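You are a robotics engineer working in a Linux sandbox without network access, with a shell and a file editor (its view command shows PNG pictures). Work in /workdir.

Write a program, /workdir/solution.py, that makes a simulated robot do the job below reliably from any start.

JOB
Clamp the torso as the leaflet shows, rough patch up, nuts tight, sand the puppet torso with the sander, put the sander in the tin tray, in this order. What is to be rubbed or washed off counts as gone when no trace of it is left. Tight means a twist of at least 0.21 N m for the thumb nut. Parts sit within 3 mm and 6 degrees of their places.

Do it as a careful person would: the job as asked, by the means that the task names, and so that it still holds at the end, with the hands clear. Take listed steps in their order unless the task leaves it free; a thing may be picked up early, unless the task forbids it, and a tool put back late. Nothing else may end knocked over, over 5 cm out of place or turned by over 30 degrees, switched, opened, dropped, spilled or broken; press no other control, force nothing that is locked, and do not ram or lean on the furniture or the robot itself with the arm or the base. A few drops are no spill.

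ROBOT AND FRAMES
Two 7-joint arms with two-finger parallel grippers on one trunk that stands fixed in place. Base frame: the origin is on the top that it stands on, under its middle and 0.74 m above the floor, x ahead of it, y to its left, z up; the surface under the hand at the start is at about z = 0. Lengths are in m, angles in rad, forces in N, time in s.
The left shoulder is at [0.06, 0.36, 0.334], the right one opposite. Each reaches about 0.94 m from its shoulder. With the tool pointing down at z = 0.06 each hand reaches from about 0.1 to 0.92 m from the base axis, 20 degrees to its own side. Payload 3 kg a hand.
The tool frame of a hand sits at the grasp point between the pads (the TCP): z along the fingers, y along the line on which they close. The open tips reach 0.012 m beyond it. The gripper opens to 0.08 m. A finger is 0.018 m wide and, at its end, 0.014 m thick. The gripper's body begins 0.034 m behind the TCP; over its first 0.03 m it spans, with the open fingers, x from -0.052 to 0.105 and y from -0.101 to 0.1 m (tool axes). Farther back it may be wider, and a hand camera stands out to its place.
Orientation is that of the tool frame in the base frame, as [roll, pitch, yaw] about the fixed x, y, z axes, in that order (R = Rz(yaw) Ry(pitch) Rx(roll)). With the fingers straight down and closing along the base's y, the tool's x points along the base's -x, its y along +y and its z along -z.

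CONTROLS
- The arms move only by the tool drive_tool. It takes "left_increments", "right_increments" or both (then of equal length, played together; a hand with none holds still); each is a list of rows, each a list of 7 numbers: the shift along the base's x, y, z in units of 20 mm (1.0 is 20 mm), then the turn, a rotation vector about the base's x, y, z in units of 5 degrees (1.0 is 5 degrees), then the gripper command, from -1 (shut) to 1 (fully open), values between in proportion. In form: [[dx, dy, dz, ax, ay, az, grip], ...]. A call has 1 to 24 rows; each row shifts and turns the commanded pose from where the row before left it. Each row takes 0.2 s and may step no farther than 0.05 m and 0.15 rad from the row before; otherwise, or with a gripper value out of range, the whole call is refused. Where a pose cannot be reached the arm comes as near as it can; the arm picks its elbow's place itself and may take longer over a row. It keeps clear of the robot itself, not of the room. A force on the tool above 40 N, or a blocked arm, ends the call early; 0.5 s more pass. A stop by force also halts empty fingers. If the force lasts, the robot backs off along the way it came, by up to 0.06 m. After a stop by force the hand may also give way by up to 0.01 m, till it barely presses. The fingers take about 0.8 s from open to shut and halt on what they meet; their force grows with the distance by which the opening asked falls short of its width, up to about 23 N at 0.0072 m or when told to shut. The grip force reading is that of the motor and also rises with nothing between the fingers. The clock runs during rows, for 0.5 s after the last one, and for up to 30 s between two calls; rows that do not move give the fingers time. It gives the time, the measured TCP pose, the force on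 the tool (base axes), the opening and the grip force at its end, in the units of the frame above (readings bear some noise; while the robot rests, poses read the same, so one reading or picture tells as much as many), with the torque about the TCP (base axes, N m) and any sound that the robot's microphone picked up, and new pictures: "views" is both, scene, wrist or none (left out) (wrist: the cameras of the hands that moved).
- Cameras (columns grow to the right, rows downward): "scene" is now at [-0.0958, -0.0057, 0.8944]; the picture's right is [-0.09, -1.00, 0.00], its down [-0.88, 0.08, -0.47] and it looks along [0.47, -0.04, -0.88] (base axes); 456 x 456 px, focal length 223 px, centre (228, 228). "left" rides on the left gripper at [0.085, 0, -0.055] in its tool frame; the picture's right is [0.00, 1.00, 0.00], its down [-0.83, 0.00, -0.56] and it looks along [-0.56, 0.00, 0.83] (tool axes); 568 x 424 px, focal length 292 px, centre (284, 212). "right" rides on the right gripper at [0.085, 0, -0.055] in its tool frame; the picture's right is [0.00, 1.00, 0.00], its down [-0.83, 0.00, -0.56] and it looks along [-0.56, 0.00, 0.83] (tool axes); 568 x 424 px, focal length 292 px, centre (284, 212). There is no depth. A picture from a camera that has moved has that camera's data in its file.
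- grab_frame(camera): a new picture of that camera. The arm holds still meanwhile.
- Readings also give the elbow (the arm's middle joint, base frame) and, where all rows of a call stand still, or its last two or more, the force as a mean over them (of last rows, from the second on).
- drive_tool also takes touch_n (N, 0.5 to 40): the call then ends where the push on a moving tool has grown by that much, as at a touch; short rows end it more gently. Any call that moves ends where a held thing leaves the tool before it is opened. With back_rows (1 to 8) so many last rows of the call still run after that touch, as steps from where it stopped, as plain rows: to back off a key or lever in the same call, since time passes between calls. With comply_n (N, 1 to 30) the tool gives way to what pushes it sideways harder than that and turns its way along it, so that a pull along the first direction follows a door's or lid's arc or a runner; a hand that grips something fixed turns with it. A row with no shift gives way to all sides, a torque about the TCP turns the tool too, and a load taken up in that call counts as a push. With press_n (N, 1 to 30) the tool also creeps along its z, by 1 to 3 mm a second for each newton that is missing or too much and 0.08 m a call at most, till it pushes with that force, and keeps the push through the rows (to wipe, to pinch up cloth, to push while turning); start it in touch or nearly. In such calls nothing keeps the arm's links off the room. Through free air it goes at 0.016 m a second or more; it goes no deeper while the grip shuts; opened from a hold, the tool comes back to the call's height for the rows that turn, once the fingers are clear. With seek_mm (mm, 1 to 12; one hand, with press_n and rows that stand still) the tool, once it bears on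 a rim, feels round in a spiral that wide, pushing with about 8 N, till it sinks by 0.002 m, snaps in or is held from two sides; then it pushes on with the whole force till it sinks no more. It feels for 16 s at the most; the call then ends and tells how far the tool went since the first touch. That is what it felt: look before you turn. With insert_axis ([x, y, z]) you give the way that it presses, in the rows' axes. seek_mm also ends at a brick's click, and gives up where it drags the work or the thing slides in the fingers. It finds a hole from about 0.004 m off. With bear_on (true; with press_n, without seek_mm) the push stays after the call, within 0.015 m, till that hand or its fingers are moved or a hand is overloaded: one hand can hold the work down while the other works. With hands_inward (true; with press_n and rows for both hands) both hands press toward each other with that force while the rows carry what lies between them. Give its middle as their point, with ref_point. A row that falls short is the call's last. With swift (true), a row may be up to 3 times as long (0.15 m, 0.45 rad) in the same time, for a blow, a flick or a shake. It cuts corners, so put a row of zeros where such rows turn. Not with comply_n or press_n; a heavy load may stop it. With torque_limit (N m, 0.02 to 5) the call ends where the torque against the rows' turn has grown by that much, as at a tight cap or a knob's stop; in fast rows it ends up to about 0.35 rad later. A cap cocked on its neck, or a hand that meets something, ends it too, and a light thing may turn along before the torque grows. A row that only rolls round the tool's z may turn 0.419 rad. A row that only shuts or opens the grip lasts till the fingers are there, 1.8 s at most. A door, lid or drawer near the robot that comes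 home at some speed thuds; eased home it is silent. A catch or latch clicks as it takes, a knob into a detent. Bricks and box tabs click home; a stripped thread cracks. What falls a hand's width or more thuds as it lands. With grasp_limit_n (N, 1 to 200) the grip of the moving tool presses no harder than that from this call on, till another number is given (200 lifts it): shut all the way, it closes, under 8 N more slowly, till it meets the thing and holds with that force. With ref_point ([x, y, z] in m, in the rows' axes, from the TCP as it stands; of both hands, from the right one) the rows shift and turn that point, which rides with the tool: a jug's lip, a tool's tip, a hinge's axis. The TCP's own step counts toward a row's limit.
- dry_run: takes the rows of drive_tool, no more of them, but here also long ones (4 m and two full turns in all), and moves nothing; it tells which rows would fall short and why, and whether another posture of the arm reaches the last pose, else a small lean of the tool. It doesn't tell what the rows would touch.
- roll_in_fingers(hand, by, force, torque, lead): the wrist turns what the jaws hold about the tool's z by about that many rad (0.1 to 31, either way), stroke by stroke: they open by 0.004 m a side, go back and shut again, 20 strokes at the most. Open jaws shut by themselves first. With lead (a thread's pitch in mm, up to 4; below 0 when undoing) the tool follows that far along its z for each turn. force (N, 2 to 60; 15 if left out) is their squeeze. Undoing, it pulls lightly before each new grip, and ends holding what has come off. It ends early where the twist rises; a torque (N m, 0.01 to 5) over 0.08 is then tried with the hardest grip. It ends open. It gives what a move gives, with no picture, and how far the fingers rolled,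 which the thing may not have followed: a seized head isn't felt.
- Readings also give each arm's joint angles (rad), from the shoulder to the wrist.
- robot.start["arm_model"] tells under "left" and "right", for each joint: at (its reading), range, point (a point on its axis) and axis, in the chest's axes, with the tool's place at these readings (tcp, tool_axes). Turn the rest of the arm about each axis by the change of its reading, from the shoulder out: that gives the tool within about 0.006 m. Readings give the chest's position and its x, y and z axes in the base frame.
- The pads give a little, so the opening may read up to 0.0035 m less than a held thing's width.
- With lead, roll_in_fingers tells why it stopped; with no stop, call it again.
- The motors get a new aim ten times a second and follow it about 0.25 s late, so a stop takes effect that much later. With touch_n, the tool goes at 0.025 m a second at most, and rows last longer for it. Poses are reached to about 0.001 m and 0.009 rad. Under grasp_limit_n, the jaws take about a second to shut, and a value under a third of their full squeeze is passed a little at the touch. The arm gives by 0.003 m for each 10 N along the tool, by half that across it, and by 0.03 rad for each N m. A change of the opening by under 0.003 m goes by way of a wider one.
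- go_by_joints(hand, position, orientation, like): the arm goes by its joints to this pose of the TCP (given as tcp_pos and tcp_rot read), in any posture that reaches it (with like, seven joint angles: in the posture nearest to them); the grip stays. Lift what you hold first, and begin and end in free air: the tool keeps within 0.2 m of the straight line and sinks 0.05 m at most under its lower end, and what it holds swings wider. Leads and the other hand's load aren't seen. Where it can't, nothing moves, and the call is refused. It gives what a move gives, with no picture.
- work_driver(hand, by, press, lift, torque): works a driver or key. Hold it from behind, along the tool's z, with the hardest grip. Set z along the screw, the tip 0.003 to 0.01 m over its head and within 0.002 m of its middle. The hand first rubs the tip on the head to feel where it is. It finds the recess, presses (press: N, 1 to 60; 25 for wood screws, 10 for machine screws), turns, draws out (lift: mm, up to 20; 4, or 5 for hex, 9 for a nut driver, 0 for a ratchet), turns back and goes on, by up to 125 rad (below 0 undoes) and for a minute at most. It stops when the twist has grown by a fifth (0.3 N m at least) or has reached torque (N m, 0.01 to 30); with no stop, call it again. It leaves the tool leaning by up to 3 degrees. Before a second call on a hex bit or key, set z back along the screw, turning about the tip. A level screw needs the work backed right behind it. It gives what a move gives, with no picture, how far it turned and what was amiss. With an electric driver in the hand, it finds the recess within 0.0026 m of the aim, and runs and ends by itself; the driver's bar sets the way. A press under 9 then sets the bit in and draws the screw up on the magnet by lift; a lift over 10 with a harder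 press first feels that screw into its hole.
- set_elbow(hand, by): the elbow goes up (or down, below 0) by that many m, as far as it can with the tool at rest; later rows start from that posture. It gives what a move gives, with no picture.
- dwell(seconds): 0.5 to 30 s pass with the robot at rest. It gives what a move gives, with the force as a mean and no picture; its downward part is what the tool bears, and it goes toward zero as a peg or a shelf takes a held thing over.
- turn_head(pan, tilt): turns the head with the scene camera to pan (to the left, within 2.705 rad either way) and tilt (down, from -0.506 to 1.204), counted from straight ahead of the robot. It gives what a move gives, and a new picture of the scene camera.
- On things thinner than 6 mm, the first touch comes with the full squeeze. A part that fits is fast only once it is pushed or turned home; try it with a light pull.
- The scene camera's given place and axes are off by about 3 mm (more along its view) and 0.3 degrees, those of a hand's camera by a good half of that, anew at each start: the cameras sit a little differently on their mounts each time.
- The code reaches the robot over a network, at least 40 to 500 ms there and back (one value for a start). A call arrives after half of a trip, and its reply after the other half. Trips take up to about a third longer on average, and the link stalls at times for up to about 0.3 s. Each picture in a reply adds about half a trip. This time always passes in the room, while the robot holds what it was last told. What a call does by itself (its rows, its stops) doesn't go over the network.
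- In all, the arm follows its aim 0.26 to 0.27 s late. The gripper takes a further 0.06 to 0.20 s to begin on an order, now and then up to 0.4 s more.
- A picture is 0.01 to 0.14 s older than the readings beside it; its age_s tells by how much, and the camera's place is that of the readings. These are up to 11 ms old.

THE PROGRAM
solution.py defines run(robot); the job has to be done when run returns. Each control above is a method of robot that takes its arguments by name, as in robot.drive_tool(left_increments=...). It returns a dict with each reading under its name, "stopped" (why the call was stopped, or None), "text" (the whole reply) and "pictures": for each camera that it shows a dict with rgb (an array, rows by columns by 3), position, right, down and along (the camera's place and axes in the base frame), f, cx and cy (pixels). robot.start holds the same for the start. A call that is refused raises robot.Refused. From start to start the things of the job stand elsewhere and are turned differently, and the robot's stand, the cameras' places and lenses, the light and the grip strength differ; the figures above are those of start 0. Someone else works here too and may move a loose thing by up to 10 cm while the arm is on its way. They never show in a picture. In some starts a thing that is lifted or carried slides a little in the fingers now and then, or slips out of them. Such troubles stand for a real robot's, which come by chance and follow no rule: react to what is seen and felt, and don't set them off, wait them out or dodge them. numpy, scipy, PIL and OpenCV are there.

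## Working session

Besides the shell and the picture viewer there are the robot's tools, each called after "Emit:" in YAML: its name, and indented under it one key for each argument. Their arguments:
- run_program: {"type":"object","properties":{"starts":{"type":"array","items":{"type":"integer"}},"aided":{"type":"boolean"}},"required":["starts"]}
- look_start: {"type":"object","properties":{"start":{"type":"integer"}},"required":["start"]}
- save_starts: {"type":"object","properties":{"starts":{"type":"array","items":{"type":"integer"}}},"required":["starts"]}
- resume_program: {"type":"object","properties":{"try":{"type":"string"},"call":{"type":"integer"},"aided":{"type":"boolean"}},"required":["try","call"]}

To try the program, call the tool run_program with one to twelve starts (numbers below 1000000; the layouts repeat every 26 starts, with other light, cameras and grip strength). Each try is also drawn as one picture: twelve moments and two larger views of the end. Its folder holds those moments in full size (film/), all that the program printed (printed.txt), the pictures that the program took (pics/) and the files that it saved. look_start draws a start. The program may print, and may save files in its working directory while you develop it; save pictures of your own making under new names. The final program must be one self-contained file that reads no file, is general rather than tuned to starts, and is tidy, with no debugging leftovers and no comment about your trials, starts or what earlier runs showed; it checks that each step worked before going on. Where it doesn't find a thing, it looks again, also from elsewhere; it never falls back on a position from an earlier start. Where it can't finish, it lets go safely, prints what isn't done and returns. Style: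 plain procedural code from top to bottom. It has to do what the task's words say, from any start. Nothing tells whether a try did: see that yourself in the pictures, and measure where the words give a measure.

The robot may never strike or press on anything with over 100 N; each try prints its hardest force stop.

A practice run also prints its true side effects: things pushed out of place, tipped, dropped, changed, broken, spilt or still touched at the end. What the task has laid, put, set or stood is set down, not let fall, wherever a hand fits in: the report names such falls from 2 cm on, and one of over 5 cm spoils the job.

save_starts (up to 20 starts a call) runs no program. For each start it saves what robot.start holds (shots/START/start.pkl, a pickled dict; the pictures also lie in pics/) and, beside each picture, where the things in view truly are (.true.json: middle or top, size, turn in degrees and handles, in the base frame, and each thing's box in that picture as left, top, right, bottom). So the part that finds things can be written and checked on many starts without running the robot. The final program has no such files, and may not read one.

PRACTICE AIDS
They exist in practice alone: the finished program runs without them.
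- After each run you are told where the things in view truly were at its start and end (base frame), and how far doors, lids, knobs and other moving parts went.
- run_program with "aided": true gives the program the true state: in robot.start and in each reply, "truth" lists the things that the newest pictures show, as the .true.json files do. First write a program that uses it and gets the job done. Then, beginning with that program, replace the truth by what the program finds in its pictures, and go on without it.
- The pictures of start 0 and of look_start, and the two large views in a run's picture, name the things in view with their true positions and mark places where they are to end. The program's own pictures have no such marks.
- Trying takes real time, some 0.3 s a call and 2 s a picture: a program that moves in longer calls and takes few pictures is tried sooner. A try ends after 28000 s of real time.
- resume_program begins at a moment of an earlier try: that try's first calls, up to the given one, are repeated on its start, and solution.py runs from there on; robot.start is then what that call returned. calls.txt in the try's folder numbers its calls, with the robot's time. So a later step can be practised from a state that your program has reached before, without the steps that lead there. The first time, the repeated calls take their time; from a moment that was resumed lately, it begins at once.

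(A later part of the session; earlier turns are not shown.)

```bash
cd /workdir && cat dev/p30_fit.py dev/p40_shapes.py dev/p45_see.py
```

```text
# ---------------------------------------------------------------- shapes, and fitting them to the edges in pictures

def solid(*lofts):
    """A triangle mesh of lofts. A loft is a stack of rings with equally many points each, closed at both ends."""
    vertices, faces = [], []
    for rings in lofts:
        rings = np.asarray(rings, float)
        count, size = rings.shape[:2]
        index = sum(map(len, vertices)) + np.arange(count * size).reshape(count, size)
        caps = np.repeat(index[-1, -1] + np.array([[1], [2]]), size, 1)
        a = np.vstack([caps[:1], index, caps[1:]])
        b = np.roll(a, -1, 1)
        triangles = np.vstack([np.stack([a[1:-1], b[1:-1], b[2:]], -1).reshape(-1, 3)[:-size],
                               np.stack([a[:-2], b[1:-1], a[1:-1]], -1).reshape(-1, 3)[:size],
                               np.stack([a[1:-1], b[2:], a[2:]], -1).reshape(-1, 3)[:-size],
                               np.stack([a[-2], b[-2], a[-1]], -1)])
        vertices.append(np.vstack([rings.reshape(-1, 3), rings[[0, -1]].mean(1)]))
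        corners = np.vstack(vertices)[triangles]
        faces.append(triangles if np.linalg.det(corners - corners.mean((0, 1))).sum() > 0 else triangles[:, ::-1])
    vertices, faces = np.vstack(vertices) / 1000, np.vstack(faces)
    corners = vertices[faces]
    normals = unit(np.cross(corners[:, 1] - corners[:, 0], corners[:, 2] - corners[:, 0]))
    sides = np.sort(np.stack([faces, np.roll(faces, -1, 1)], -1).reshape(-1, 2), axis=1)
    order = np.lexsort(sides.T)
    edges, beside = sides[order[::2]], (order // 3).reshape(-1, 2)
    sharp = (normals[beside[:, 0]] * normals[beside[:, 1]]).sum(1) < 0.55
    boxes = np.array([[np.min(rings, (0, 1)), np.max(rings, (0, 1))] for rings in lofts]) / 1000
    return dict(vertices=vertices, faces=faces, normals=normals, edges=edges, beside=beside, sharp=sharp, boxes=boxes)


def ring(z, radius, x=0.0, y=0.0, count=16):
    angle = np.arange(count) * 2 * np.pi / count
    return np.stack([x + radius * np.cos(angle), y + radius * np.sin(angle), np.full(count, z)], 1)


def rounded(z, length, width, corner):
    angle = (np.arange(4)[:, None] + np.linspace(0, 1, 4)).ravel() * np.pi / 2
    signs = np.repeat([[1, 1], [-1, 1], [-1, -1], [1, -1]], 4, 0)
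    outline = signs * [length / 2 - corner, width / 2 - corner] + corner * np.stack([np.cos(angle), np.sin(angle)], 1)
    return np.c_[outline, np.full(16, z)]


def beam(x, width, stations):
    """A block along y; at each station (y, bottom, top) its cross-section is a rectangle."""
    return [[(x - width / 2, y, bottom), (x + width / 2, y, bottom), (x + width / 2, y, top), (x - width / 2, y, top)]
            for y, bottom, top in stations]


def notch(half_length, half_width, rim, depth, power=2.0):
    """Stations (y, level) along a face with a rounded notch in its middle."""
    across = np.sin(np.linspace(-1.35, 1.35, 13)) / np.sin(1.35)
    sink = (1 - np.abs(0.97 * across) ** power) ** (1 / power)
    level = rim + depth * (sink - sink[0]) / (1 - sink[0])
    return [(-half_length, rim), *zip(half_width * across, level), (half_length, rim)]


def oval(x, half_width, half_height, power=2.0, z=0.0):
    angle = (np.arange(28) + 0.5) * 2 * np.pi / 28
    c, s = np.cos(angle), np.sin(angle)
    radius = (np.abs(c) ** power + np.abs(s) ** power) ** (-1 / power)
    return np.stack([np.full(28, x), half_width * radius * c, z + half_height * radius * s], 1)


def make_view(reading, camera):
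    """A picture with what is needed to relate it to the room."""
    picture = reading['pictures'][camera]
    given = pose(picture['position'])
    given[:3, :3] = Rotation.from_matrix(np.stack([picture['right'], picture['down'], picture['along']], 1)).as_matrix()
    view = dict(camera=camera, rgb=picture['rgb'], given=given, f=picture['f'], centre=np.array([picture['cx'], picture['cy']]) - 0.5,
                tones=cv2.GaussianBlur(np.log(picture['rgb'].astype(np.float32) + 25), (0, 0), 0.6),
                postures={hand: joints(hand) for hand in HANDS})
    if camera in HANDS:
        view.update(tool=tool_pose(camera), gap=finger_gap(camera))
    return view


def shrunk(view, factor):
    tones = cv2.resize(view['tones'], None, fx=1 / factor, fy=1 / factor, interpolation=cv2.INTER_AREA)
    return {**view, 'tones': tones, 'f': view['f'] / factor, 'centre': (view['centre'] + 0.5) / factor - 0.5}


def camera_pose(view):
    return view['given'] @ state['camera_error'][view['camera']]


def project(view, points, camera=None):
    local = apply(inverse(camera_pose(view) if camera is None else camera), points)
    return view['centre'] + view['f'] * local[..., :2] / np.maximum(local[..., 2:], 1e-3)


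def point_at_height(view, pixels, z):
    camera = camera_pose(view)
    offsets = (np.asarray(pixels) - view['centre']) / view['f']
    rays = np.concatenate([offsets, np.ones(offsets.shape[:-1] + (1,))], -1) @ camera[:3, :3].T
    return camera[:3, 3] + rays * (z - camera[2, 3]) / np.minimum(rays[..., 2:], -1e-3)


def sample(image, pixels):
    grid = np.asarray(pixels, np.float32)
    values = cv2.remap(image, grid.reshape(len(grid), -1, 2), None, cv2.INTER_LINEAR, borderMode=cv2.BORDER_REPLICATE)
    return values.reshape(grid.shape[:-1] + image.shape[2:])


def hidden_by(shape, eye, points):
    """Which points the shape hides from the eye (all in the shape's frame)."""
    corners = shape['vertices'][shape['faces']] - eye
    corners = corners[(corners[:, 0] * shape['normals']).sum(1) < -1e-5]
    corners = corners[np.abs(np.linalg.det(corners)) > 1e-14]
    weights = ((points - eye) @ np.linalg.inv(corners).transpose(1, 0, 2).reshape(3, -1)).reshape(len(points), -1, 3)
    return ((weights.min(2) > 0) & (weights.sum(2) > 1.008)).any(1)


def in_sight(view, points, others=()):
    """Which points lie in the picture, hidden neither by the hand nor by the others, given as (shape, pose)."""
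    pixels, eye = project(view, points), camera_pose(view)[:3, 3]
    seen = ((pixels > 3) & (pixels < np.array(view['tones'].shape[1::-1]) - 4)).all(1)
    if 'tool' in view:
        halves = [(FINGER, view['tool'] @ pose(turn=(0, 0, side)) @ pose((0, view['gap'] / 2, 0))) for side in (0, np.pi)]
        others = [*others, *halves, (PALM, view['tool'])]
    for shape, T in others:
        if seen.any():
            seen[seen] = ~hidden_by(shape, apply(inverse(T), eye), apply(inverse(T), points[seen]))
    return seen


def outline(shape, T, view, others=(), spacing=4.0):
    """Points on the edges that the view should show: edge numbers and places along them."""
    eye = apply(inverse(T), camera_pose(view)[:3, 3])
    facing = ((eye - shape['vertices'][shape['faces'][:, 0]]) * shape['normals']).sum(1)[shape['beside']] > 0
    chosen = np.flatnonzero((facing[:, 0] != facing[:, 1]) | (shape['sharp'] & facing[:, 0]))
    ends = project(view, apply(T, shape['vertices']))[shape['edges'][chosen]]
    run = np.r_[0, np.cumsum(np.minimum(np.linalg.norm(ends[:, 1] - ends[:, 0], axis=1), 600))]
    marks = np.arange(spacing / 2, run[-1], max(spacing, run[-1] / 600))
    which = np.searchsorted(run, marks) - 1
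    edge, along = chosen[which], (marks - run[which]) / (run[which + 1] - run[which])
    points = edge_points(shape, edge, along)
    seen = in_sight(view, apply(T, points), others)
    if seen.any():
        seen[seen] = ~hidden_by(shape, eye, points[seen])
    return edge[seen], along[seen]


def edge_points(shape, edge, along):
    ends = shape['vertices'][shape['edges'][edge]]
    return ends[:, 0] + along[:, None] * (ends[:, 1] - ends[:, 0])


def match_edges(shape, T, view, edge, along, reach):
    """Looks across each outline point for the picture's edge: its pixel, the normal and how clear it is."""
    pixels = project(view, apply(T, edge_points(shape, edge, along)))
    tangent = unit(project(view, apply(T, edge_points(shape, edge, along + 0.01))) - pixels)
    normal = tangent[:, ::-1] * [1, -1]
    steps = np.arange(-reach - 1, reach + 1.01, 0.5)
    grid = pixels[:, None, None] + steps[:, None, None] * normal[:, None, None] + np.array([[-1.2], [0], [1.2]]) * tangent[:, None, None]
    profile = sample(view['tones'], grid).mean(2)
    slope = profile[:, 2:] - profile[:, :-2]
    grey = slope.mean(2, keepdims=True)
    strength = np.sqrt(grey[..., 0] ** 2 + 4 * ((slope - grey) ** 2).sum(2))
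    middle = strength[:, 1:-1]
    peaks = (middle >= strength[:, :-2]) & (middle > strength[:, 2:])
    best = (peaks * np.sqrt(middle) * np.exp(-0.5 * (steps[2:-2] / reach) ** 2)).argmax(1)
    rows = np.arange(len(best))
    left, top, right = (strength[rows, best + k] for k in range(3))
    offset = steps[2:-2][best] + 0.25 * (left - right) / np.minimum(left - 2 * top + right, -1e-6)
    clarity = np.clip((top - 0.015) / 0.05, 0, 1) * peaks[rows, best]
    return pixels + np.clip(offset, -reach - 1, reach + 1)[:, None] * normal, normal, clarity


def fit(shape, T, views, freedom, reaches=(8, 5, 3, 2, 1.5), others=(), camera_freedom=None):
    """Moves the shape till its edges lie on those in the views. Returns its pose and the share of edges found.

    freedom is the spread allowed for the three shifts and three turns in the shape's own axes. With camera_freedom
    the error in the camera's given pose is fitted as well.
    """
    camera = views[0]['camera']
    spread = np.r_[freedom, np.zeros(6) if camera_freedom is None else camera_freedom]
    start, error = T, state['camera_error'][camera]
    x, share = np.zeros(12), 0.0

    def misses(x, matches):
        placed, shift = start @ pose(*(x * spread)[:6].reshape(2, 3)), pose(*(x * spread)[6:].reshape(2, 3))
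        return np.concatenate([((project(view, apply(placed, points), view['given'] @ error @ shift if view['camera'] == camera else None)
                                 - pixels) * normal).sum(1) for view, points, pixels, normal, _ in matches])

    for reach in reaches:
        matches = []
        for view in views:
            edge, along = outline(shape, T, view, others)
            if len(edge):
                matches.append((view, edge_points(shape, edge, along), *match_edges(shape, T, view, edge, along, reach)))
        if sum(len(match[1]) for match in matches) < 12:
            return T, 0.0
        clarity = np.concatenate([match[4] for match in matches])
        miss = misses(x, matches)
        J = np.stack([(misses(x + 1e-3 * step, matches) - miss) / 1e-3 if free else 0 * miss
                      for step, free in zip(np.eye(12), spread)], 1)
        step = np.zeros(12)
        for _ in range(6):
            weight = clarity / (1 + ((miss + J @ step) / (0.35 * reach)) ** 2) ** 2
            step = np.linalg.solve(J.T @ (J * weight[:, None]) + np.eye(12), -J.T @ (weight * miss) - x)
        x = x + step
        share = np.mean((np.abs(miss + J @ step) < 1.0) * np.minimum(1, 2 * clarity))
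        T = start @ pose(*(x * spread)[:6].reshape(2, 3))
        state['camera_error'][camera] = error @ pose(*(x * spread)[6:].reshape(2, 3))
    return T, share


# ---------------------------------------------------------------- the things of the job (shapes in mm)

def star(z, radius, lobes=0.0):
    angle = np.arange(36) * np.pi / 18
    reach = radius + lobes * np.cos(6 * angle)
    return np.stack([reach * np.cos(angle), reach * np.sin(angle), np.full(36, z)], 1)


def holes(z):
    return [[ring(z, 4.55, 0, y), ring(z + 0.05, 4.55, 0, y)] for y in (-42, 42)]


FINGER = solid([[(-11.5, y0, z), (11.5, y0, z), (11.5, y1, z), (-11.5, y1, z)]
                for z, y0, y1 in [(-45, 0, 30), (-13, 0, 21), (13, 0, 16)]])
PALM = solid(beam(0, 50, [(-100, -80, -34), (100, -80, -34)]))
TORSO_STATIONS = [(-78, 29), (-76.5, 30), (-70, 30), (-65.3, 25), (-34, 25), (-30, 27.6), (-14, 29), (3, 37.4), (8.5, 39),
                  (38.5, 39), (47.5, 33), (52.5, 18)]
SHAPES = dict(
    jig=solid(beam(0, 220, [(-72, 0, 18), (72, 0, 18)]),
              beam(71.3, 20, [(y, 18, z) for y, z in notch(30, 11.7, 51.5, -11.5)]),
              *[[ring(18, 3.8, -45, y), ring(90.7, 3.8, -45, y), ring(92, 3.2, -45, y)] for y in (-42, 42)],
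              *[[ring(18, 4, x, y, 10), ring(19.3, 4, x, y, 10)] for x in (-96, 96) for y in (-60, 60)]),
    cradle=solid(beam(0, 26, [(y, 0, z) for y, z in notch(58, 25.6, 34, -15.3, 5.3)]), *holes(34)),
    bar=solid(beam(0, 26, [(y, z, 26) for y, z in notch(58, 26.7, 0, 14.8, 3.9)]), *holes(26)),
    torso=solid([oval(x, half, 0.6 * half, 3) for x, half in TORSO_STATIONS], [oval(52, 11, 11), oval(78, 11, 11)]),
    nut=solid([star(0, 7), star(5, 7), star(5.1, 14.1, 1.47), star(6, 15.1, 1.47), star(14.3, 15.1, 1.47),
               star(15.8, 14.4, 1.47), star(16.5, 12.8, 1.47), star(17, 6)], [ring(17, 4.1), ring(17.05, 4.1)]),
    sander=solid([rounded(0, 41.2, 69, 3.5), rounded(27.5, 41.2, 68.4, 3.5), rounded(30, 39.5, 66.7, 3), rounded(31.5, 34, 61, 2)]),
    tray=solid([rounded(0, 118, 103, 9), rounded(18, 123, 108, 10.5)]),
    rest=solid(beam(0, 166, [(-32, 0, 7), (32, 0, 7)]), beam(-49, 23.5, [(-32, 7, 14.5), (32, 7, 14.5)]),
               beam(67, 15.7, [(y, 7, z) for y, z in notch(30, 12, 27, -9, 20)])),
    leaflet=solid([[(x, y, z) for y, z in ((0, 0), (150, 265), (190, 0))] for x in (-210, 210)]))


def kind_of(name):
    return name.split()[-1]


def shape_of(name):
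    return SHAPES[kind_of(name)]


def load_points(hand):
    """Points of what the hand holds, in the tool's frame."""
    if hand not in state['held']:
        return np.zeros((0, 3))
    name, in_hand = state['held'][hand]
    return apply(in_hand, shape_of(name)['vertices'][::7])


# ---------------------------------------------------------------- finding things in pictures

# Colours against that of the bench, as logarithms of red over green and of green over blue, and their spreads.
TINTS = dict(bench=(0, 0, 0.07, 0.1), jig=(0.035, -0.06, 0.045, 0.05), cradle=(0.18, 0.12, 0.065, 0.11), sander=(0.115, 0.135, 0.06, 0.08),
             bar=(-0.65, -0.02, 0.33, 0.3), nut=(-0.14, -0.27, 0.13, 0.15), tray=(-0.14, -0.26, 0.1, 0.12),
             torso=(-0.025, 0.015, 0.06, 0.07), rest=(-0.025, 0.015, 0.06, 0.07))
FLAT = (0.01, 0.01, 0, 0, 0, 0.1)
TILTED = (0.01, 0.01, 0.006, 0.1, 0.1, 0.1)


def likeness(view, kind):
    """For each pixel, from 0 to 1, how much it has the colour of that kind of thing."""
    def nearness(tint, red, green, red_spread, green_spread):
        return np.exp(-(((tint - [red, green]) / [red_spread, green_spread]) ** 2).sum(-1) ** 2).astype(np.float32)

    logs = np.log(cv2.GaussianBlur(view['rgb'].astype(np.float32), (0, 0), 0.7) + 4)
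    tint, bench = -np.diff(logs), np.array([0.19, 0.34])
    for _ in range(3):
        bench = np.average(tint[::4, ::4], (0, 1), np.dstack([nearness(tint[::4, ::4], *bench, 0.08, 0.1) + 1e-9] * 2))
    like = nearness(tint - bench, *TINTS[kind])
    if kind in ('nut', 'torso', 'rest'):
        wood = nearness(tint - bench, *TINTS['bench']) + 1e-3
        span = int(0.25 * view['f'] / camera_pose(view)[2, 3]) | 1
        brighter = logs[..., 1] - cv2.blur(wood * logs[..., 1], (span, span)) / cv2.blur(wood, (span, span))
        like *= np.clip(0.8 - 4 * brighter if kind == 'nut' else 0.1 + 3.5 * brighter, 0, 1)
    return like


def top_view(view, image, frame, xs, ys):
    """The image laid out on the bench, on a grid in the frame's axes: rows along x, columns along y."""
    grid = np.stack([*np.meshgrid(xs, ys, indexing='ij'), np.zeros((len(xs), len(ys)))], -1)
    return cv2.remap(image, project(view, apply(frame, grid)).astype(np.float32), None, cv2.INTER_LINEAR)


def find_bench(view):
    """The bench's edges as (point, inward normal): the far one, then the right, the near and the left one."""
    grid = np.arange(-1.3, 1.3, 0.005)
    wood = ndimage.binary_opening(top_view(view, likeness(view, 'bench'), np.eye(4), grid, grid) > 0.3, iterations=2)
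    labels = ndimage.label(wood)[0]
    bench = labels == np.bincount(labels[wood], minlength=2).argmax()
    if bench.sum() < 8000:
        return None
    rim = grid[np.argwhere(bench & ~ndimage.binary_erosion(bench))]
    best, edges = 0, None
    for angle in np.arange(-0.5, np.pi / 2 - 0.5, 0.004):
        normals = -np.array([(np.cos(a), np.sin(a), 0) for a in angle - np.arange(4) * np.pi / 2])
        depths = normals[:, :2] @ rim.T
        levels = depths.min(1, keepdims=True) + np.arange(0, 0.05, 0.002)
        votes = np.exp(-((depths[:, None] - levels[..., None]) / 0.005) ** 2).sum(2)
        if votes.max(1).sum() > best:
            best, edges = votes.max(1).sum(), list(zip(levels[range(4), votes.argmax(1), None] * normals, normals))
    return edges


def find_leaflet(view):
    """The leaflet stands against the far wall; its pose is that of the middle of its lower edge."""
    point, normal = state['edges'][0]
    frame = flat_pose(*point, np.arctan2(normal[0], -normal[1]))
    xs, ys = np.arange(-1, 1, 0.005), np.arange(-0.35, 0, 0.005)
    wood = top_view(view, likeness(view, 'bench'), frame, xs, ys)
    along = ndimage.uniform_filter1d(wood, 84, 0)
    score = np.roll(along, 3, 1) - np.roll(along, -3, 1) + np.roll(np.roll(wood, 47, 0) + np.roll(wood, -47, 0), -3, 1) / 4
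    i, j = np.unravel_index(score[:, 3:-3].argmax(), score[:, 3:-3].shape)
    T, share = fit(SHAPES['leaflet'], frame @ pose((xs[i], ys[j + 3], 0)), [view], (0.03, 0.03, 0, 0, 0, 0.1))
    return T if share > 0.35 else None


def others_than(name):
    """Shapes and poses of all the other known things."""
    poses = {**state['things'], **{key: tool_pose(hand) @ in_hand for hand, (key, in_hand) in state['held'].items()}}
    return [(shape_of(key), T) for key, T in poses.items() if key != name]


def room_around(points, names):
    """How far each row of points stays from the named things."""
    room = np.full(len(points), 1.0)
    for name in names:
        local = apply(inverse(state['things'][name]), points)
        for low, high in shape_of(name)['boxes']:
            room = np.minimum(room, np.maximum(low - local, local - high).max(2).min(1))
    return room


def on_open_bench(view, points):
    """Which points lie over the bench, hidden neither by the leaflet nor by the robot."""
    eye = camera_pose(view)[:3, 3]
    good = in_sight(view, points, [(SHAPES['leaflet'], state['leaflet'])])
    for point, normal in state['edges']:
        good &= (points - point) @ normal > 0.01
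    balls = [MAST_BALLS]
    for hand in HANDS:
        centres, radii = arm_balls(hand, view['postures'][hand])
        balls.append(np.c_[centres[0], 0.8 * radii][:6 if hand == view['camera'] else None])
    balls = np.vstack(balls)
    balls = balls[np.linalg.norm(balls[:, :3] - eye, axis=1) > 0.15]
    rays = (points - eye)[:, None]
    nearest = np.clip((rays * (balls[:, :3] - eye)).sum(2) / (rays ** 2).sum(2), 0, 1)
    return good & (np.linalg.norm(eye + nearest[..., None] * rays - balls[:, :3], axis=2) > balls[:, 3]).all(1)


def surface_points(shape, count=120):
    """Points just within the shape's surface, and points on a level ring round it."""
    random = state['random']
    corners = shape['vertices'][shape['faces']]
    areas = np.linalg.norm(np.cross(corners[:, 1] - corners[:, 0], corners[:, 2] - corners[:, 0]), axis=1)
    faces = random.choice(len(areas), count, p=areas / areas.sum())
    inside = (corners[faces] * random.dirichlet(np.ones(3), count)[..., None]).sum(1) - 0.001 * shape['normals'][faces]
    angle = np.linspace(0, 2 * np.pi, 400, endpoint=False)
    ways = np.stack([np.cos(angle), np.sin(angle), 0 * angle], 1)
    rim = shape['vertices'][(ways @ shape['vertices'].T).argmax(1)] * [1, 1, 0] + 0.008 * ways + inside.mean(0) * UP
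    run = np.r_[0, np.cumsum(np.linalg.norm(np.diff(rim, axis=0), axis=1))]
    return inside, np.stack([np.interp(np.linspace(0, run[-1], count // 2), run, values) for values in rim.T], 1)


def colour_score(view, like, points, poses):
    """How fully the colour fills the thing at each pose, less how much it reaches beyond it."""
    inside, around = (sample(like, project(view, apply(poses, group))).mean(1) for group in points)
    return inside - around


def likely_poses(name, view, like, points):
    """A few distinct poses, lying on the bench, that suit the colours in the view."""
    random = state['random']
    height = 0.028 if name == 'torso' else 0.0
    pixels = np.argwhere(ndimage.grey_erosion(like, 3) > 0.35)[:, ::-1]
    if not len(pixels):
        return []
    spots = point_at_height(view, random.choice(pixels, 6000), height + points[0][:, 2].mean())
    solid_things = [key for key in state['things'] if key != name and {key, name} != {'torso', 'rest'}]
    spots = spots[on_open_bench(view, spots) & (room_around(spots[:, None] * [1, 1, 0] + 0.004 * UP, solid_things) > 0.002)]
    places = np.c_[spots[:, :2], random.uniform(-np.pi, np.pi, len(spots))]
    size = np.linalg.norm(points[1], axis=1).max()
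    for spread, kept in ((0.008, 24), (0.005, 12), (0.003, 8), (0.0015, 6), (0, 5)):
        if not len(places):
            return []
        poses = np.tile(pose((0, 0, height)), (len(places), 1, 1))
        poses[:, :2, 3], poses[:, :3, :3] = places[:, :2], Rotation.from_rotvec(places[:, 2:] * UP).as_matrix()
        score, best = colour_score(view, like, points, poses), []
        while len(best) < kept and score.max() > 0.1:
            best.append(score.argmax())
            score[np.linalg.norm(poses[:, :2, [0, 3]] - poses[best[-1], :2][:, [0, 3]], axis=1) @ [size, 1] < 0.4 * size] = 0
        places = (places[best] + random.normal(0, 1, (80, len(best), 3)) * [spread, spread, spread / size]).reshape(-1, 3)
    return poses[best]


def search(name, view, expected=None):
    """Looks for the thing anywhere in the view. Returns how well it was seen, from 0 to 1, and its pose."""
    shape = shape_of(name)
    like, points = likeness(view, kind_of(name)), surface_points(shape)
    others = [(shape_of(key), tool_pose(hand) @ in_hand) for hand, (key, in_hand) in state['held'].items()]
    if name == 'rest' and 'torso' in state['things']:
        others.append((SHAPES['torso'], state['things']['torso']))

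    def rate(T):
        reach = max(3, 0.009 * view['f'] / np.linalg.norm(camera_pose(view)[:3, 3] - T[:3, 3]))
        T, share = fit(shape, T, [view], TILTED if name == 'torso' else FLAT, np.geomspace(reach, 1.5, 7), others)
        colour = colour_score(view, like, points, T[None])[0]
        return share * min(1, colour / 0.4) * min(1, 0.15 + on_open_bench(view, apply(T, points[0])).mean()), T

    guesses = [*likely_poses(name, view, like, points), *([] if expected is None else [expected])]
    best = max(map(rate, guesses), key=lambda result: result[0], default=(0, None))
    if 0.3 < best[0] < 0.9:
        nudges = [flat_pose(*nudge) for nudge in ((0.013, 0, 0, 0), (-0.013, 0, 0, 0), (0, 0.013, 0, 0), (0, -0.013, 0, 0), (0, 0, 0, np.pi))]
        best = max([best, *(rate(best[1] @ nudge) for nudge in nudges)], key=lambda result: result[0])
    return best
```

```bash
cd /workdir && cat dev/p50_grasp.py dev/p60_look.py dev/p70_handle.py
```

```text
# ---------------------------------------------------------------- grasps

# Width between the fingers (mm), and the places (mm), headings (degrees) and penalties of the holds for working with a part.
# The shallow hold near one end lets the palm pass over the studs.
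WORKING_HOLDS = dict(
    cradle=(26, [((0, 36 * end, 36), 90 * end * way, 0.75 * (1 - way)) for end in (1, -1) for way in (1, -1)]),
    bar=(26, [((0, 36 * end, 27), 90 * end * way, 0.75 * (1 - way)) for end in (1, -1) for way in (1, -1)]),
    torso=(58, [((-23, 0, 7), 0, 0), ((-23, 0, 7), 180, 1)]),
    nut=(30, [((0, 0, 14), heading, 0) for heading in range(0, 360, 60)]),
    sander=(42, [((0, 0, 21), heading, 0) for heading in (90, -90)]))
# The ranges of the holds for fetching a part out of a tight spot: place (mm), then skew and sideways tilt (degrees).
FETCHING_HOLDS = dict(cradle=((0, -46, 20), (0, 46, 24), 35, 8), bar=((0, -46, 17), (0, 46, 23), 35, 10),
                      torso=((-52, 0, 3), (-23, 0, 7), 18, 14), nut=((0, 0, 14), (0, 0, 18), 30, 0),
                      sander=((0, -22, 18), (0, 22, 26), 30, 10))
BODY_POINTS = np.array([(x, y, z) for xs, ys, z in ((range(-20, 21, 10), range(-100, 101, 10), -34),
                                                    (range(-52, -20, 11), range(-18, 19, 9), -41),
                                                    (range(69, 106, 9), range(-18, 19, 9), -47)) for x in xs for y in ys]) / 1000


def working_grasps(name):
    """The tool's poses in the part's frame, the openings to come with and the penalties."""
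    width, holds = WORKING_HOLDS[kind_of(name)]
    tools = np.array([tool_down(np.array(spot) / 1000, np.radians(heading)) for spot, heading, _ in holds])
    return tools, np.full(len(holds), width / 1000 + 0.018), np.array([hold[2] for hold in holds], float)


def fetching_grasps(name, count=900):
    """Like working_grasps, with the hand askew and leaning in all sorts of ways."""
    width, holds = WORKING_HOLDS[kind_of(name)]
    first, last, most_skew, most_tilt = FETCHING_HOLDS[kind_of(name)]
    random = state['random']
    skew, lean, tilt = np.radians(random.uniform([-most_skew, -35, -most_tilt], [most_skew, 25, most_tilt], (count, 3))).T
    heading = np.radians(random.choice([hold[1] for hold in holds], count)) + skew
    spots = random.uniform(first, last, (count, 3)) / 1000
    tools = np.array([pose(spots[i], (0, 0, heading[i])) @ pose(turn=(tilt[i], 0, 0)) @ tool_down((0, 0, 0), 0, lean[i])
                      for i in range(count)])
    openings = np.minimum(0.08, (width + 20 * np.abs(np.sin(skew))) / np.cos(skew) / 1000 + 0.018)
    return tools, openings, 3 * np.abs(skew) + 1.5 * np.abs(lean) + 7 * np.abs(tilt)


def crowding(name, tools, openings):
    """A cost for how near the hand comes to the table and to the things on it when it takes the named one."""
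    body = apply(tools, BODY_POINTS)
    fingers = np.array([(x, side * y, z, side) for x in (-0.01, 0.01) for side in (1, -1)
                        for y, z in ((0, 0.012), (0.015, 0.012), (0.022, -0.013))])
    fingers = apply(tools, fingers[:, :3] + openings[:, None, None] / 2 * fingers[:, 3:] * [0, 1, 0])
    room = np.minimum(room_around(body, state['things']), body[:, :, 2].min(1) - 0.005)
    beside = np.minimum(room_around(fingers, [key for key in state['things'] if key != name]), fingers[:, :, 2].min(1) + 0.004)
    cost = 3 * np.maximum(0, 1 - room / 0.01) ** 2 + 3 * np.maximum(0, 1 - beside / 0.005) ** 2
    return np.where(room < 0.003, np.inf, cost)


def hand_tightness(hand, tools):
    return tightness(*ball_clearances(hand, apply(tools, HAND_BALLS[:, :3]), HAND_BALLS[:, 3]))


def rate_grasps(hand, name, grasps):
    """The cost of taking the part by each of the grasps; only the most promising ones are worked out."""
    tools, openings, penalties = grasps
    tools = state['things'][name] @ tools
    penalties = penalties + crowding(name, tools, openings)
    for failed in state['failed grasps']:
        penalties += 8 * (np.linalg.norm((tools - failed)[:, :3] * [0.05, 0.05, 0.05, 1], axis=(1, 2)) < 0.025)
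    guess = penalties + hand_tightness(hand, tools)
    cost = np.full(len(tools), np.inf)
    tried = [i for i in np.argsort(guess + state['random'].uniform(0, 2.5, len(tools)))[:40] if np.isfinite(guess[i])]
    if tried:
        cost[tried] = penalties[tried] + postures(hand, [[raised(T, SAFE_HEIGHT), T] for T in tools[tried]])[1].min(1)
    return cost


def carrying_route(name, goal, grasp):
    """Tool poses from a safe height down to where the part is at the goal."""
    lowest = apply(goal, shape_of(name)['vertices'])[:, 2].min()
    return [raised(goal @ grasp, max(0.03, SAFE_HEIGHT + 0.005 - lowest)), goal @ grasp]


def rate_goals(hand, name, tools, goals):
    """For each grasp, the cost of bringing the part to the easiest of the goals."""
    routes = [carrying_route(name, goal, tool) for tool in tools for goal in goals]
    return postures(hand, routes)[1].reshape(len(tools), -1).min(1)


def best_grasp(name, grasps, goal_lists=()):
    """The cheapest grasp with which one goal of each list is reached: (cost, hand, tool in the part's frame, opening)."""
    choices = []
    for hand in HANDS:
        cost = rate_grasps(hand, name, grasps)
        for goals, most in zip(goal_lists, (np.inf, 3.0)):
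            fit_ones = np.isfinite(cost)
            if fit_ones.any():
                cost[fit_ones] += np.minimum(most, rate_goals(hand, name, grasps[0][fit_ones], goals))
        choices.append((cost.min(), hand, grasps[0][cost.argmin()], grasps[1][cost.argmin()]))
    return min(choices, key=lambda choice: choice[0])


def squared_up(name, tool):
    """The tool's pose in the part's frame once the jaws have centred the part and turned it flat to their pads."""
    sides = working_grasps(name)[0][:, :3, 1]
    side = sides[(sides @ tool[:3, 1]).argmax()]
    turn = Rotation.align_vectors([side], [tool[:3, 1]])[0].as_rotvec()
    return pose(tool[:3, 3] - side * (side @ tool[:3, 3]), turn) @ pose(turn=turn_of(tool))


# ---------------------------------------------------------------- looking round

# Places over the bench to look down on: x and y in the leaflet's frame, and the camera's distance.
VIEWPOINTS = np.array([(0, -0.25, 0.42), (-0.33, -0.17, 0.42), (0.28, -0.2, 0.42), (0.1, -0.42, 0.32), (-0.2, -0.42, 0.32),
                       (0.14, -0.13, 0.32), (-0.14, -0.13, 0.32), (0.38, -0.02, 0.32), (0.38, -0.35, 0.32),
                       (-0.42, 0.02, 0.32), (-0.46, -0.35, 0.32)])
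SEEN, CLEARLY_SEEN = 0.6, 0.75
SYMMETRY = dict(cradle=2, bar=2, torso=1, nut=6, sander=2, tray=2)


def look(robot, camera):
    keep(robot.dwell(seconds=0.5))
    return make_view(robot.grab_frame(camera=camera), camera)


def look_down_on(robot, point, distance, hands=HANDS, facing=None, lean=0.4):
    """A view of the point from whichever hand can get above it, or None."""
    turns = np.arange(-6, 6) * np.pi / 6
    penalties = np.abs(np.sin(turns)) if facing is None else 4 * np.abs(turns)
    yaws = turns + (yaw_of(state['leaflet']) + np.pi / 2 if facing is None else facing)
    routes = [[viewing_pose(point, distance, yaw, lean)] for yaw in yaws]
    for hand in by_ease(state['held'] or hands, routes):
        if begin_route(robot, hand, routes, penalties) is not None:
            return look(robot, hand)
    return None


def survey_room(robot):
    """Finds the bench, the walls along its far and right edges, and the leaflet."""
    view = make_view(robot.start, 'scene')
    for pan, tilt in ((0, 1.1), (-0.4, 1.0), (0.4, 1.0), (0, 0.8)):
        state['edges'] = find_bench(view)
        state['leaflet'] = find_leaflet(view) if state['edges'] else None
        if state['leaflet'] is not None:
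            return
        view = make_view(keep(robot.turn_head(pan=pan, tilt=tilt)), 'scene')
    raise Setback('the bench with the leaflet was not found')


def find(robot, names):
    """Looks over the bench from one place after another till the named things are found."""
    points = apply(state['leaflet'], VIEWPOINTS * [1, 1, 0])
    stops = list(zip(points, VIEWPOINTS[:, 2]))
    if len(names) == 1 and names[0] in state['last places']:
        last = state['last places'][names[0]] * [1, 1, 0]
        stops = [(last, 0.36), *sorted(stops, key=lambda stop: np.linalg.norm(stop[0] - last))]
    views, scores = [], dict.fromkeys(names, 0.0)
    for number, stop in enumerate(stops):
        views.append(look_down_on(robot, *stop))
        if len(names) > 1 and number < 2:
            continue
        for name in names:
            for view in views:
                score, T = search(name, view) if view and scores[name] < 0.9 else (0, None)
                if score > max(SEEN, scores[name]):
                    scores[name], state['things'][name] = score, T
        views = []
        if min(score for name, score in scores.items() if name != 'rest') > (CLEARLY_SEEN if number < 4 else SEEN):
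            return
    raise Setback('not found: ' + ', '.join(name for name in names if name not in state['things']))


def forget(name):
    state['last places'][name] = state['things'].pop(name)[:3, 3]


def calibrate(robot, hand):
    """Works out from three views of the jig how the hand's camera sits on its mount."""
    jig, facing = state['things']['jig'], yaw_of(state['leaflet']) + np.pi / 2
    views = [look_down_on(robot, apply(jig, (-0.01, 0, 0.03)), 0.25, [hand], facing + turn, lean)
             for turn, lean in ((-1.0, 0.15), (0, 0.3), (1.0, 0.15))]
    views = [view for view in views if view]
    if views:
        jig, share = fit(SHAPES['jig'], jig, views, FLAT, others=others_than('jig'), camera_freedom=[0.002] * 3 + [0.004] * 3)
        if share > SEEN:
            state['things']['jig'] = jig
            state['calibrated'].add(hand)


def equivalents(name, T):
    """The poses in which the part looks the same."""
    count = SYMMETRY[kind_of(name)]
    return [T @ flat_pose(0, 0, 0, 2 * np.pi * k / count) for k in range(count)]


def is_near(A, B, distance, angle):
    return np.all(np.array(gap_between(A, B)) < (distance, angle))


def look_again(name, view):
    """Finds the thing anew in a view from close by. Returns whether it is about where it was."""
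    expected = state['things'][name]
    score, T = search(name, view, expected)
    if score < 0.5:
        forget(name)
        return False
    state['things'][name] = min(equivalents(name, T), key=lambda T: gap_between(T, expected)[1])
    return is_near(state['things'][name], expected, 0.012, 0.2)


def measure_load(hand, view):
    """Finds how the held part sits in the fingers, where it may have slid and swung. Returns whether it was seen."""
    name, in_hand = state['held'][hand]
    if kind_of(name) == 'nut':
        return True
    shape, freedom, small = shape_of(name), (0.004, 0.004, 0.004, 0.1, 0.1, 0.1), shrunk(view, 4)
    expected, fits = view['tool'] @ in_hand, []
    for shifts, turns, enough in (([0], [0], 0.93), ((-0.01, -0.005, 0, 0.005, 0.01), (-0.3, -0.1, 0.1, 0.3), 0.85),
                                  ((-0.015, 0, 0.015), (-0.9, -0.7, -0.5, 0, 0.5, 0.7, 0.9), SEEN)):
        slides = [pose((x, 0, z), (0, turn, 0)) for x in shifts for z in {0, shifts[-1] / 2} for turn in turns]
        fits += [fit(shape, view['tool'] @ slid @ in_hand, [small], freedom, (8, 6, 4, 3, 2, 1.5)) for slid in slides]
        fits.sort(key=lambda result: -result[1])
        if fits[0][1] > enough and (len(fits) > 1 or is_near(fits[0][0], expected, 0.002, 0.04)):
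            finer = [(*fit(shape, T, [view], freedom, (6, 4, 3, 2, 1.5)), share) for T, share in fits[:10]]
            state['held'][hand] = name, inverse(view['tool']) @ max(finer, key=lambda result: result[1] + result[2])[0]
            return True
    return False


# ---------------------------------------------------------------- taking things and putting them down

def load_pose(hand):
    return tool_pose(hand) @ state['held'][hand][1]


def rise(robot, hand, height):
    """Lifts the tool straight up to that height."""
    aim = state['aim'][hand]
    if aim[2, 3] < height and slide(robot, hand, raised(aim, height - aim[2, 3])):
        keep(robot.dwell(seconds=1.0))
        raise Setback(f'the {hand} hand was stopped on its way up')


def pick_up(robot, hand, name, grasp, opening):
    """Grips the part and lifts it. Returns False if it turns out to lie elsewhere."""
    target = state['things'][name] @ grasp
    if begin_route(robot, hand, [[raised(target, SAFE_HEIGHT + 0.02), target]]) is None:
        raise Setback(f'the {hand} arm found no way to the {name}')
    set_grip(robot, hand, opening)
    far = look(robot, hand)
    if not look_again(name, far):
        return False
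    T, freedom = state['things'][name], TILTED if name == 'torso' else FLAT
    go(robot, hand, raised(T @ grasp, 0.045))
    near = look(robot, hand)
    now, share = fit(shape_of(name), T, [near], freedom)
    if share < SEEN or not is_near(now, T, 0.005, 0.12):
        rise(robot, hand, target[2, 3] + SAFE_HEIGHT)
        return False
    T = state['things'][name] = fit(shape_of(name), now, [far, near], freedom, (3, 2, 1.5))[0]
    if slide(robot, hand, T @ grasp, 0.005, touch_n=6) and not is_near(tool_pose(hand), T @ grasp, 0.003, 0.1):
        state['failed grasps'].append(T @ grasp)
        raise Setback(f'the hand met something on its way down to the {name}')
    go(robot, hand, T @ grasp)
    set_grip(robot, hand, 0)
    if abs(finger_gap(hand) - WORKING_HOLDS[kind_of(name)][0] / 1000) > 0.012:
        state['failed grasps'].append(T @ grasp)
        raise Setback(f'the fingers did not close on the {name}')
    state['held'][hand] = name, inverse(squared_up(name, inverse(state['things'].pop(name)) @ tool_pose(hand)))
    rise(robot, hand, tool_pose(hand)[2, 3] + SAFE_HEIGHT + 0.005)
    measure_load(hand, look(robot, hand))
    return True


def take(robot, name, *goal_lists):
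    """Takes the part so that it can be brought to its goals, fetching it out of a tight spot first. Returns the hand."""
    fetched = 0
    for _ in range(10):
        if name not in state['things']:
            find(robot, [name])
        choice = working = best_grasp(name, working_grasps(name), goal_lists)
        if working[0] > 4 + 3 * fetched:
            fetching = best_grasp(name, fetching_grasps(name))
            choice = fetching if fetching[0] + 2 + 3 * fetched < working[0] else working
        cost, hand, grasp, opening = choice
        if not np.isfinite(cost):
            forget(name)
            raise Setback(f'no hand can take the {name} where it lies')
        if hand not in state['calibrated']:
            calibrate(robot, hand)
        if pick_up(robot, hand, name, grasp, opening):
            if choice is working:
                return hand
            set_aside(robot, hand, goal_lists)
            fetched += 1
    raise Setback(f'the {name} could not be taken')


def carry(robot, hand, goals, penalties=0.0):
    """Brings the held part over the easiest of the goals. Returns that goal."""
    name, in_hand = state['held'][hand]
    number = begin_route(robot, hand, [carrying_route(name, goal, inverse(in_hand)) for goal in goals], penalties)
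    if number is None:
        raise Setback(f'the {hand} arm found no way to bring the {name}')
    return goals[number]


def bring_to(robot, hand, T):
    """Puts the held part at the pose, through free air close by."""
    if not go(robot, hand, T @ inverse(state['held'][hand][1])):
        keep(robot.dwell(seconds=1.0))
        raise Setback(f'the {hand} hand could not get into place')


def lower(robot, hand, drop, force=4):
    """Lowers the tool gently till it has sunk by drop or bears on something. Returns how far it sank."""
    start = state['aim'][hand]
    slide(robot, hand, raised(start, -drop), 0.003, touch_n=force)
    return start[2, 3] - tool_pose(hand)[2, 3]


def let_go(robot, hand, goal):
    """Leaves the part at the goal: opens the fingers a little and lifts the hand clear."""
    state['things'][state['held'].pop(hand)[0]] = goal
    set_grip(robot, hand, finger_gap(hand) + 0.014)
    rise(robot, hand, max(tool_pose(hand)[2, 3] + 0.06, SAFE_HEIGHT + 0.025))


def set_down(robot, hand, goal):
    """Sets the part, which hangs over the goal, down on it."""
    bring_to(robot, hand, raised(goal, 0.025))
    if lower(robot, hand, 0.035, 3) < 0.015:
        raise Setback('the place to set it down is not free')
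    let_go(robot, hand, goal)


def free_places(hand, count=2500):
    """Upright poses on the open bench for the held part, with room for the hand, the better ones first."""
    name, in_hand = state['held'][hand]
    shape, random = shape_of(name), state['random']
    places = random.uniform([0.18, -0.5, -np.pi], [0.68, 0.5, np.pi], (count, 3))
    poses = np.array([flat_pose(x, y, -shape['vertices'][:, 2].min(), yaw) for x, y, yaw in places])
    points = apply(poses, surface_points(shape)[0])
    room = np.minimum(room_around(points * [1, 1, 0], state['things']), np.minimum(*ball_clearances(hand, points, 0.015)))
    for point, normal in state['edges']:
        room = np.minimum(room, ((points - point) @ normal).min(1) - 0.03)
    poses, room = poses[room > 0.012], room[room > 0.012]
    tools = poses @ inverse(in_hand)
    cost = (crowding(name, tools, np.full(len(tools), finger_gap(hand) + 0.014)) + hand_tightness(hand, tools)
            - 40 * np.minimum(room, 0.05) + 4 * np.linalg.norm(poses[:, :2, 3] - [0.45, 0], axis=1) + random.uniform(0, 1.5, len(room)))
    return poses[np.argsort(cost)[:min(80, np.isfinite(cost).sum())]]


def set_aside(robot, hand, goal_lists=()):
    """Sets the held part down on a free place from which it can well be taken again."""
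    name, in_hand = state['held'][hand]
    places = free_places(hand)
    if not len(places):
        raise Setback(f'there is no free place for the {name}')
    cost = postures(hand, [carrying_route(name, place, inverse(in_hand)) for place in places])[1].min(1) + np.arange(len(places)) / 40
    best = np.argsort(cost)[:8]
    for i in best:
        state['things'][name] = places[i]
        cost[i] += min(20, best_grasp(name, working_grasps(name), goal_lists[:1])[0])
        del state['things'][name]
    place = carry(robot, hand, places[best], cost[best])
    measure_load(hand, look(robot, hand))
    set_down(robot, hand, place)


def clear_hands(robot):
    """Brings the working hand up and sets down what it holds."""
    hand = state['working']
    state['aim'][hand] = tool_pose(hand)
    if hand not in state['held'] and state['opening'][hand] == 0:
        set_grip(robot, hand, finger_gap(hand) + 0.014)
    rise(robot, hand, SAFE_HEIGHT + 0.03)
    if hand in state['held']:
        set_aside(robot, hand)


def let_go_on_the_spot(robot):
    """Lowers what is still held till it bears on something, and leaves it there."""
    for hand in list(state['held']):
        lower(robot, hand, tool_pose(hand)[2, 3], 3)
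        let_go(robot, hand, load_pose(hand))
```

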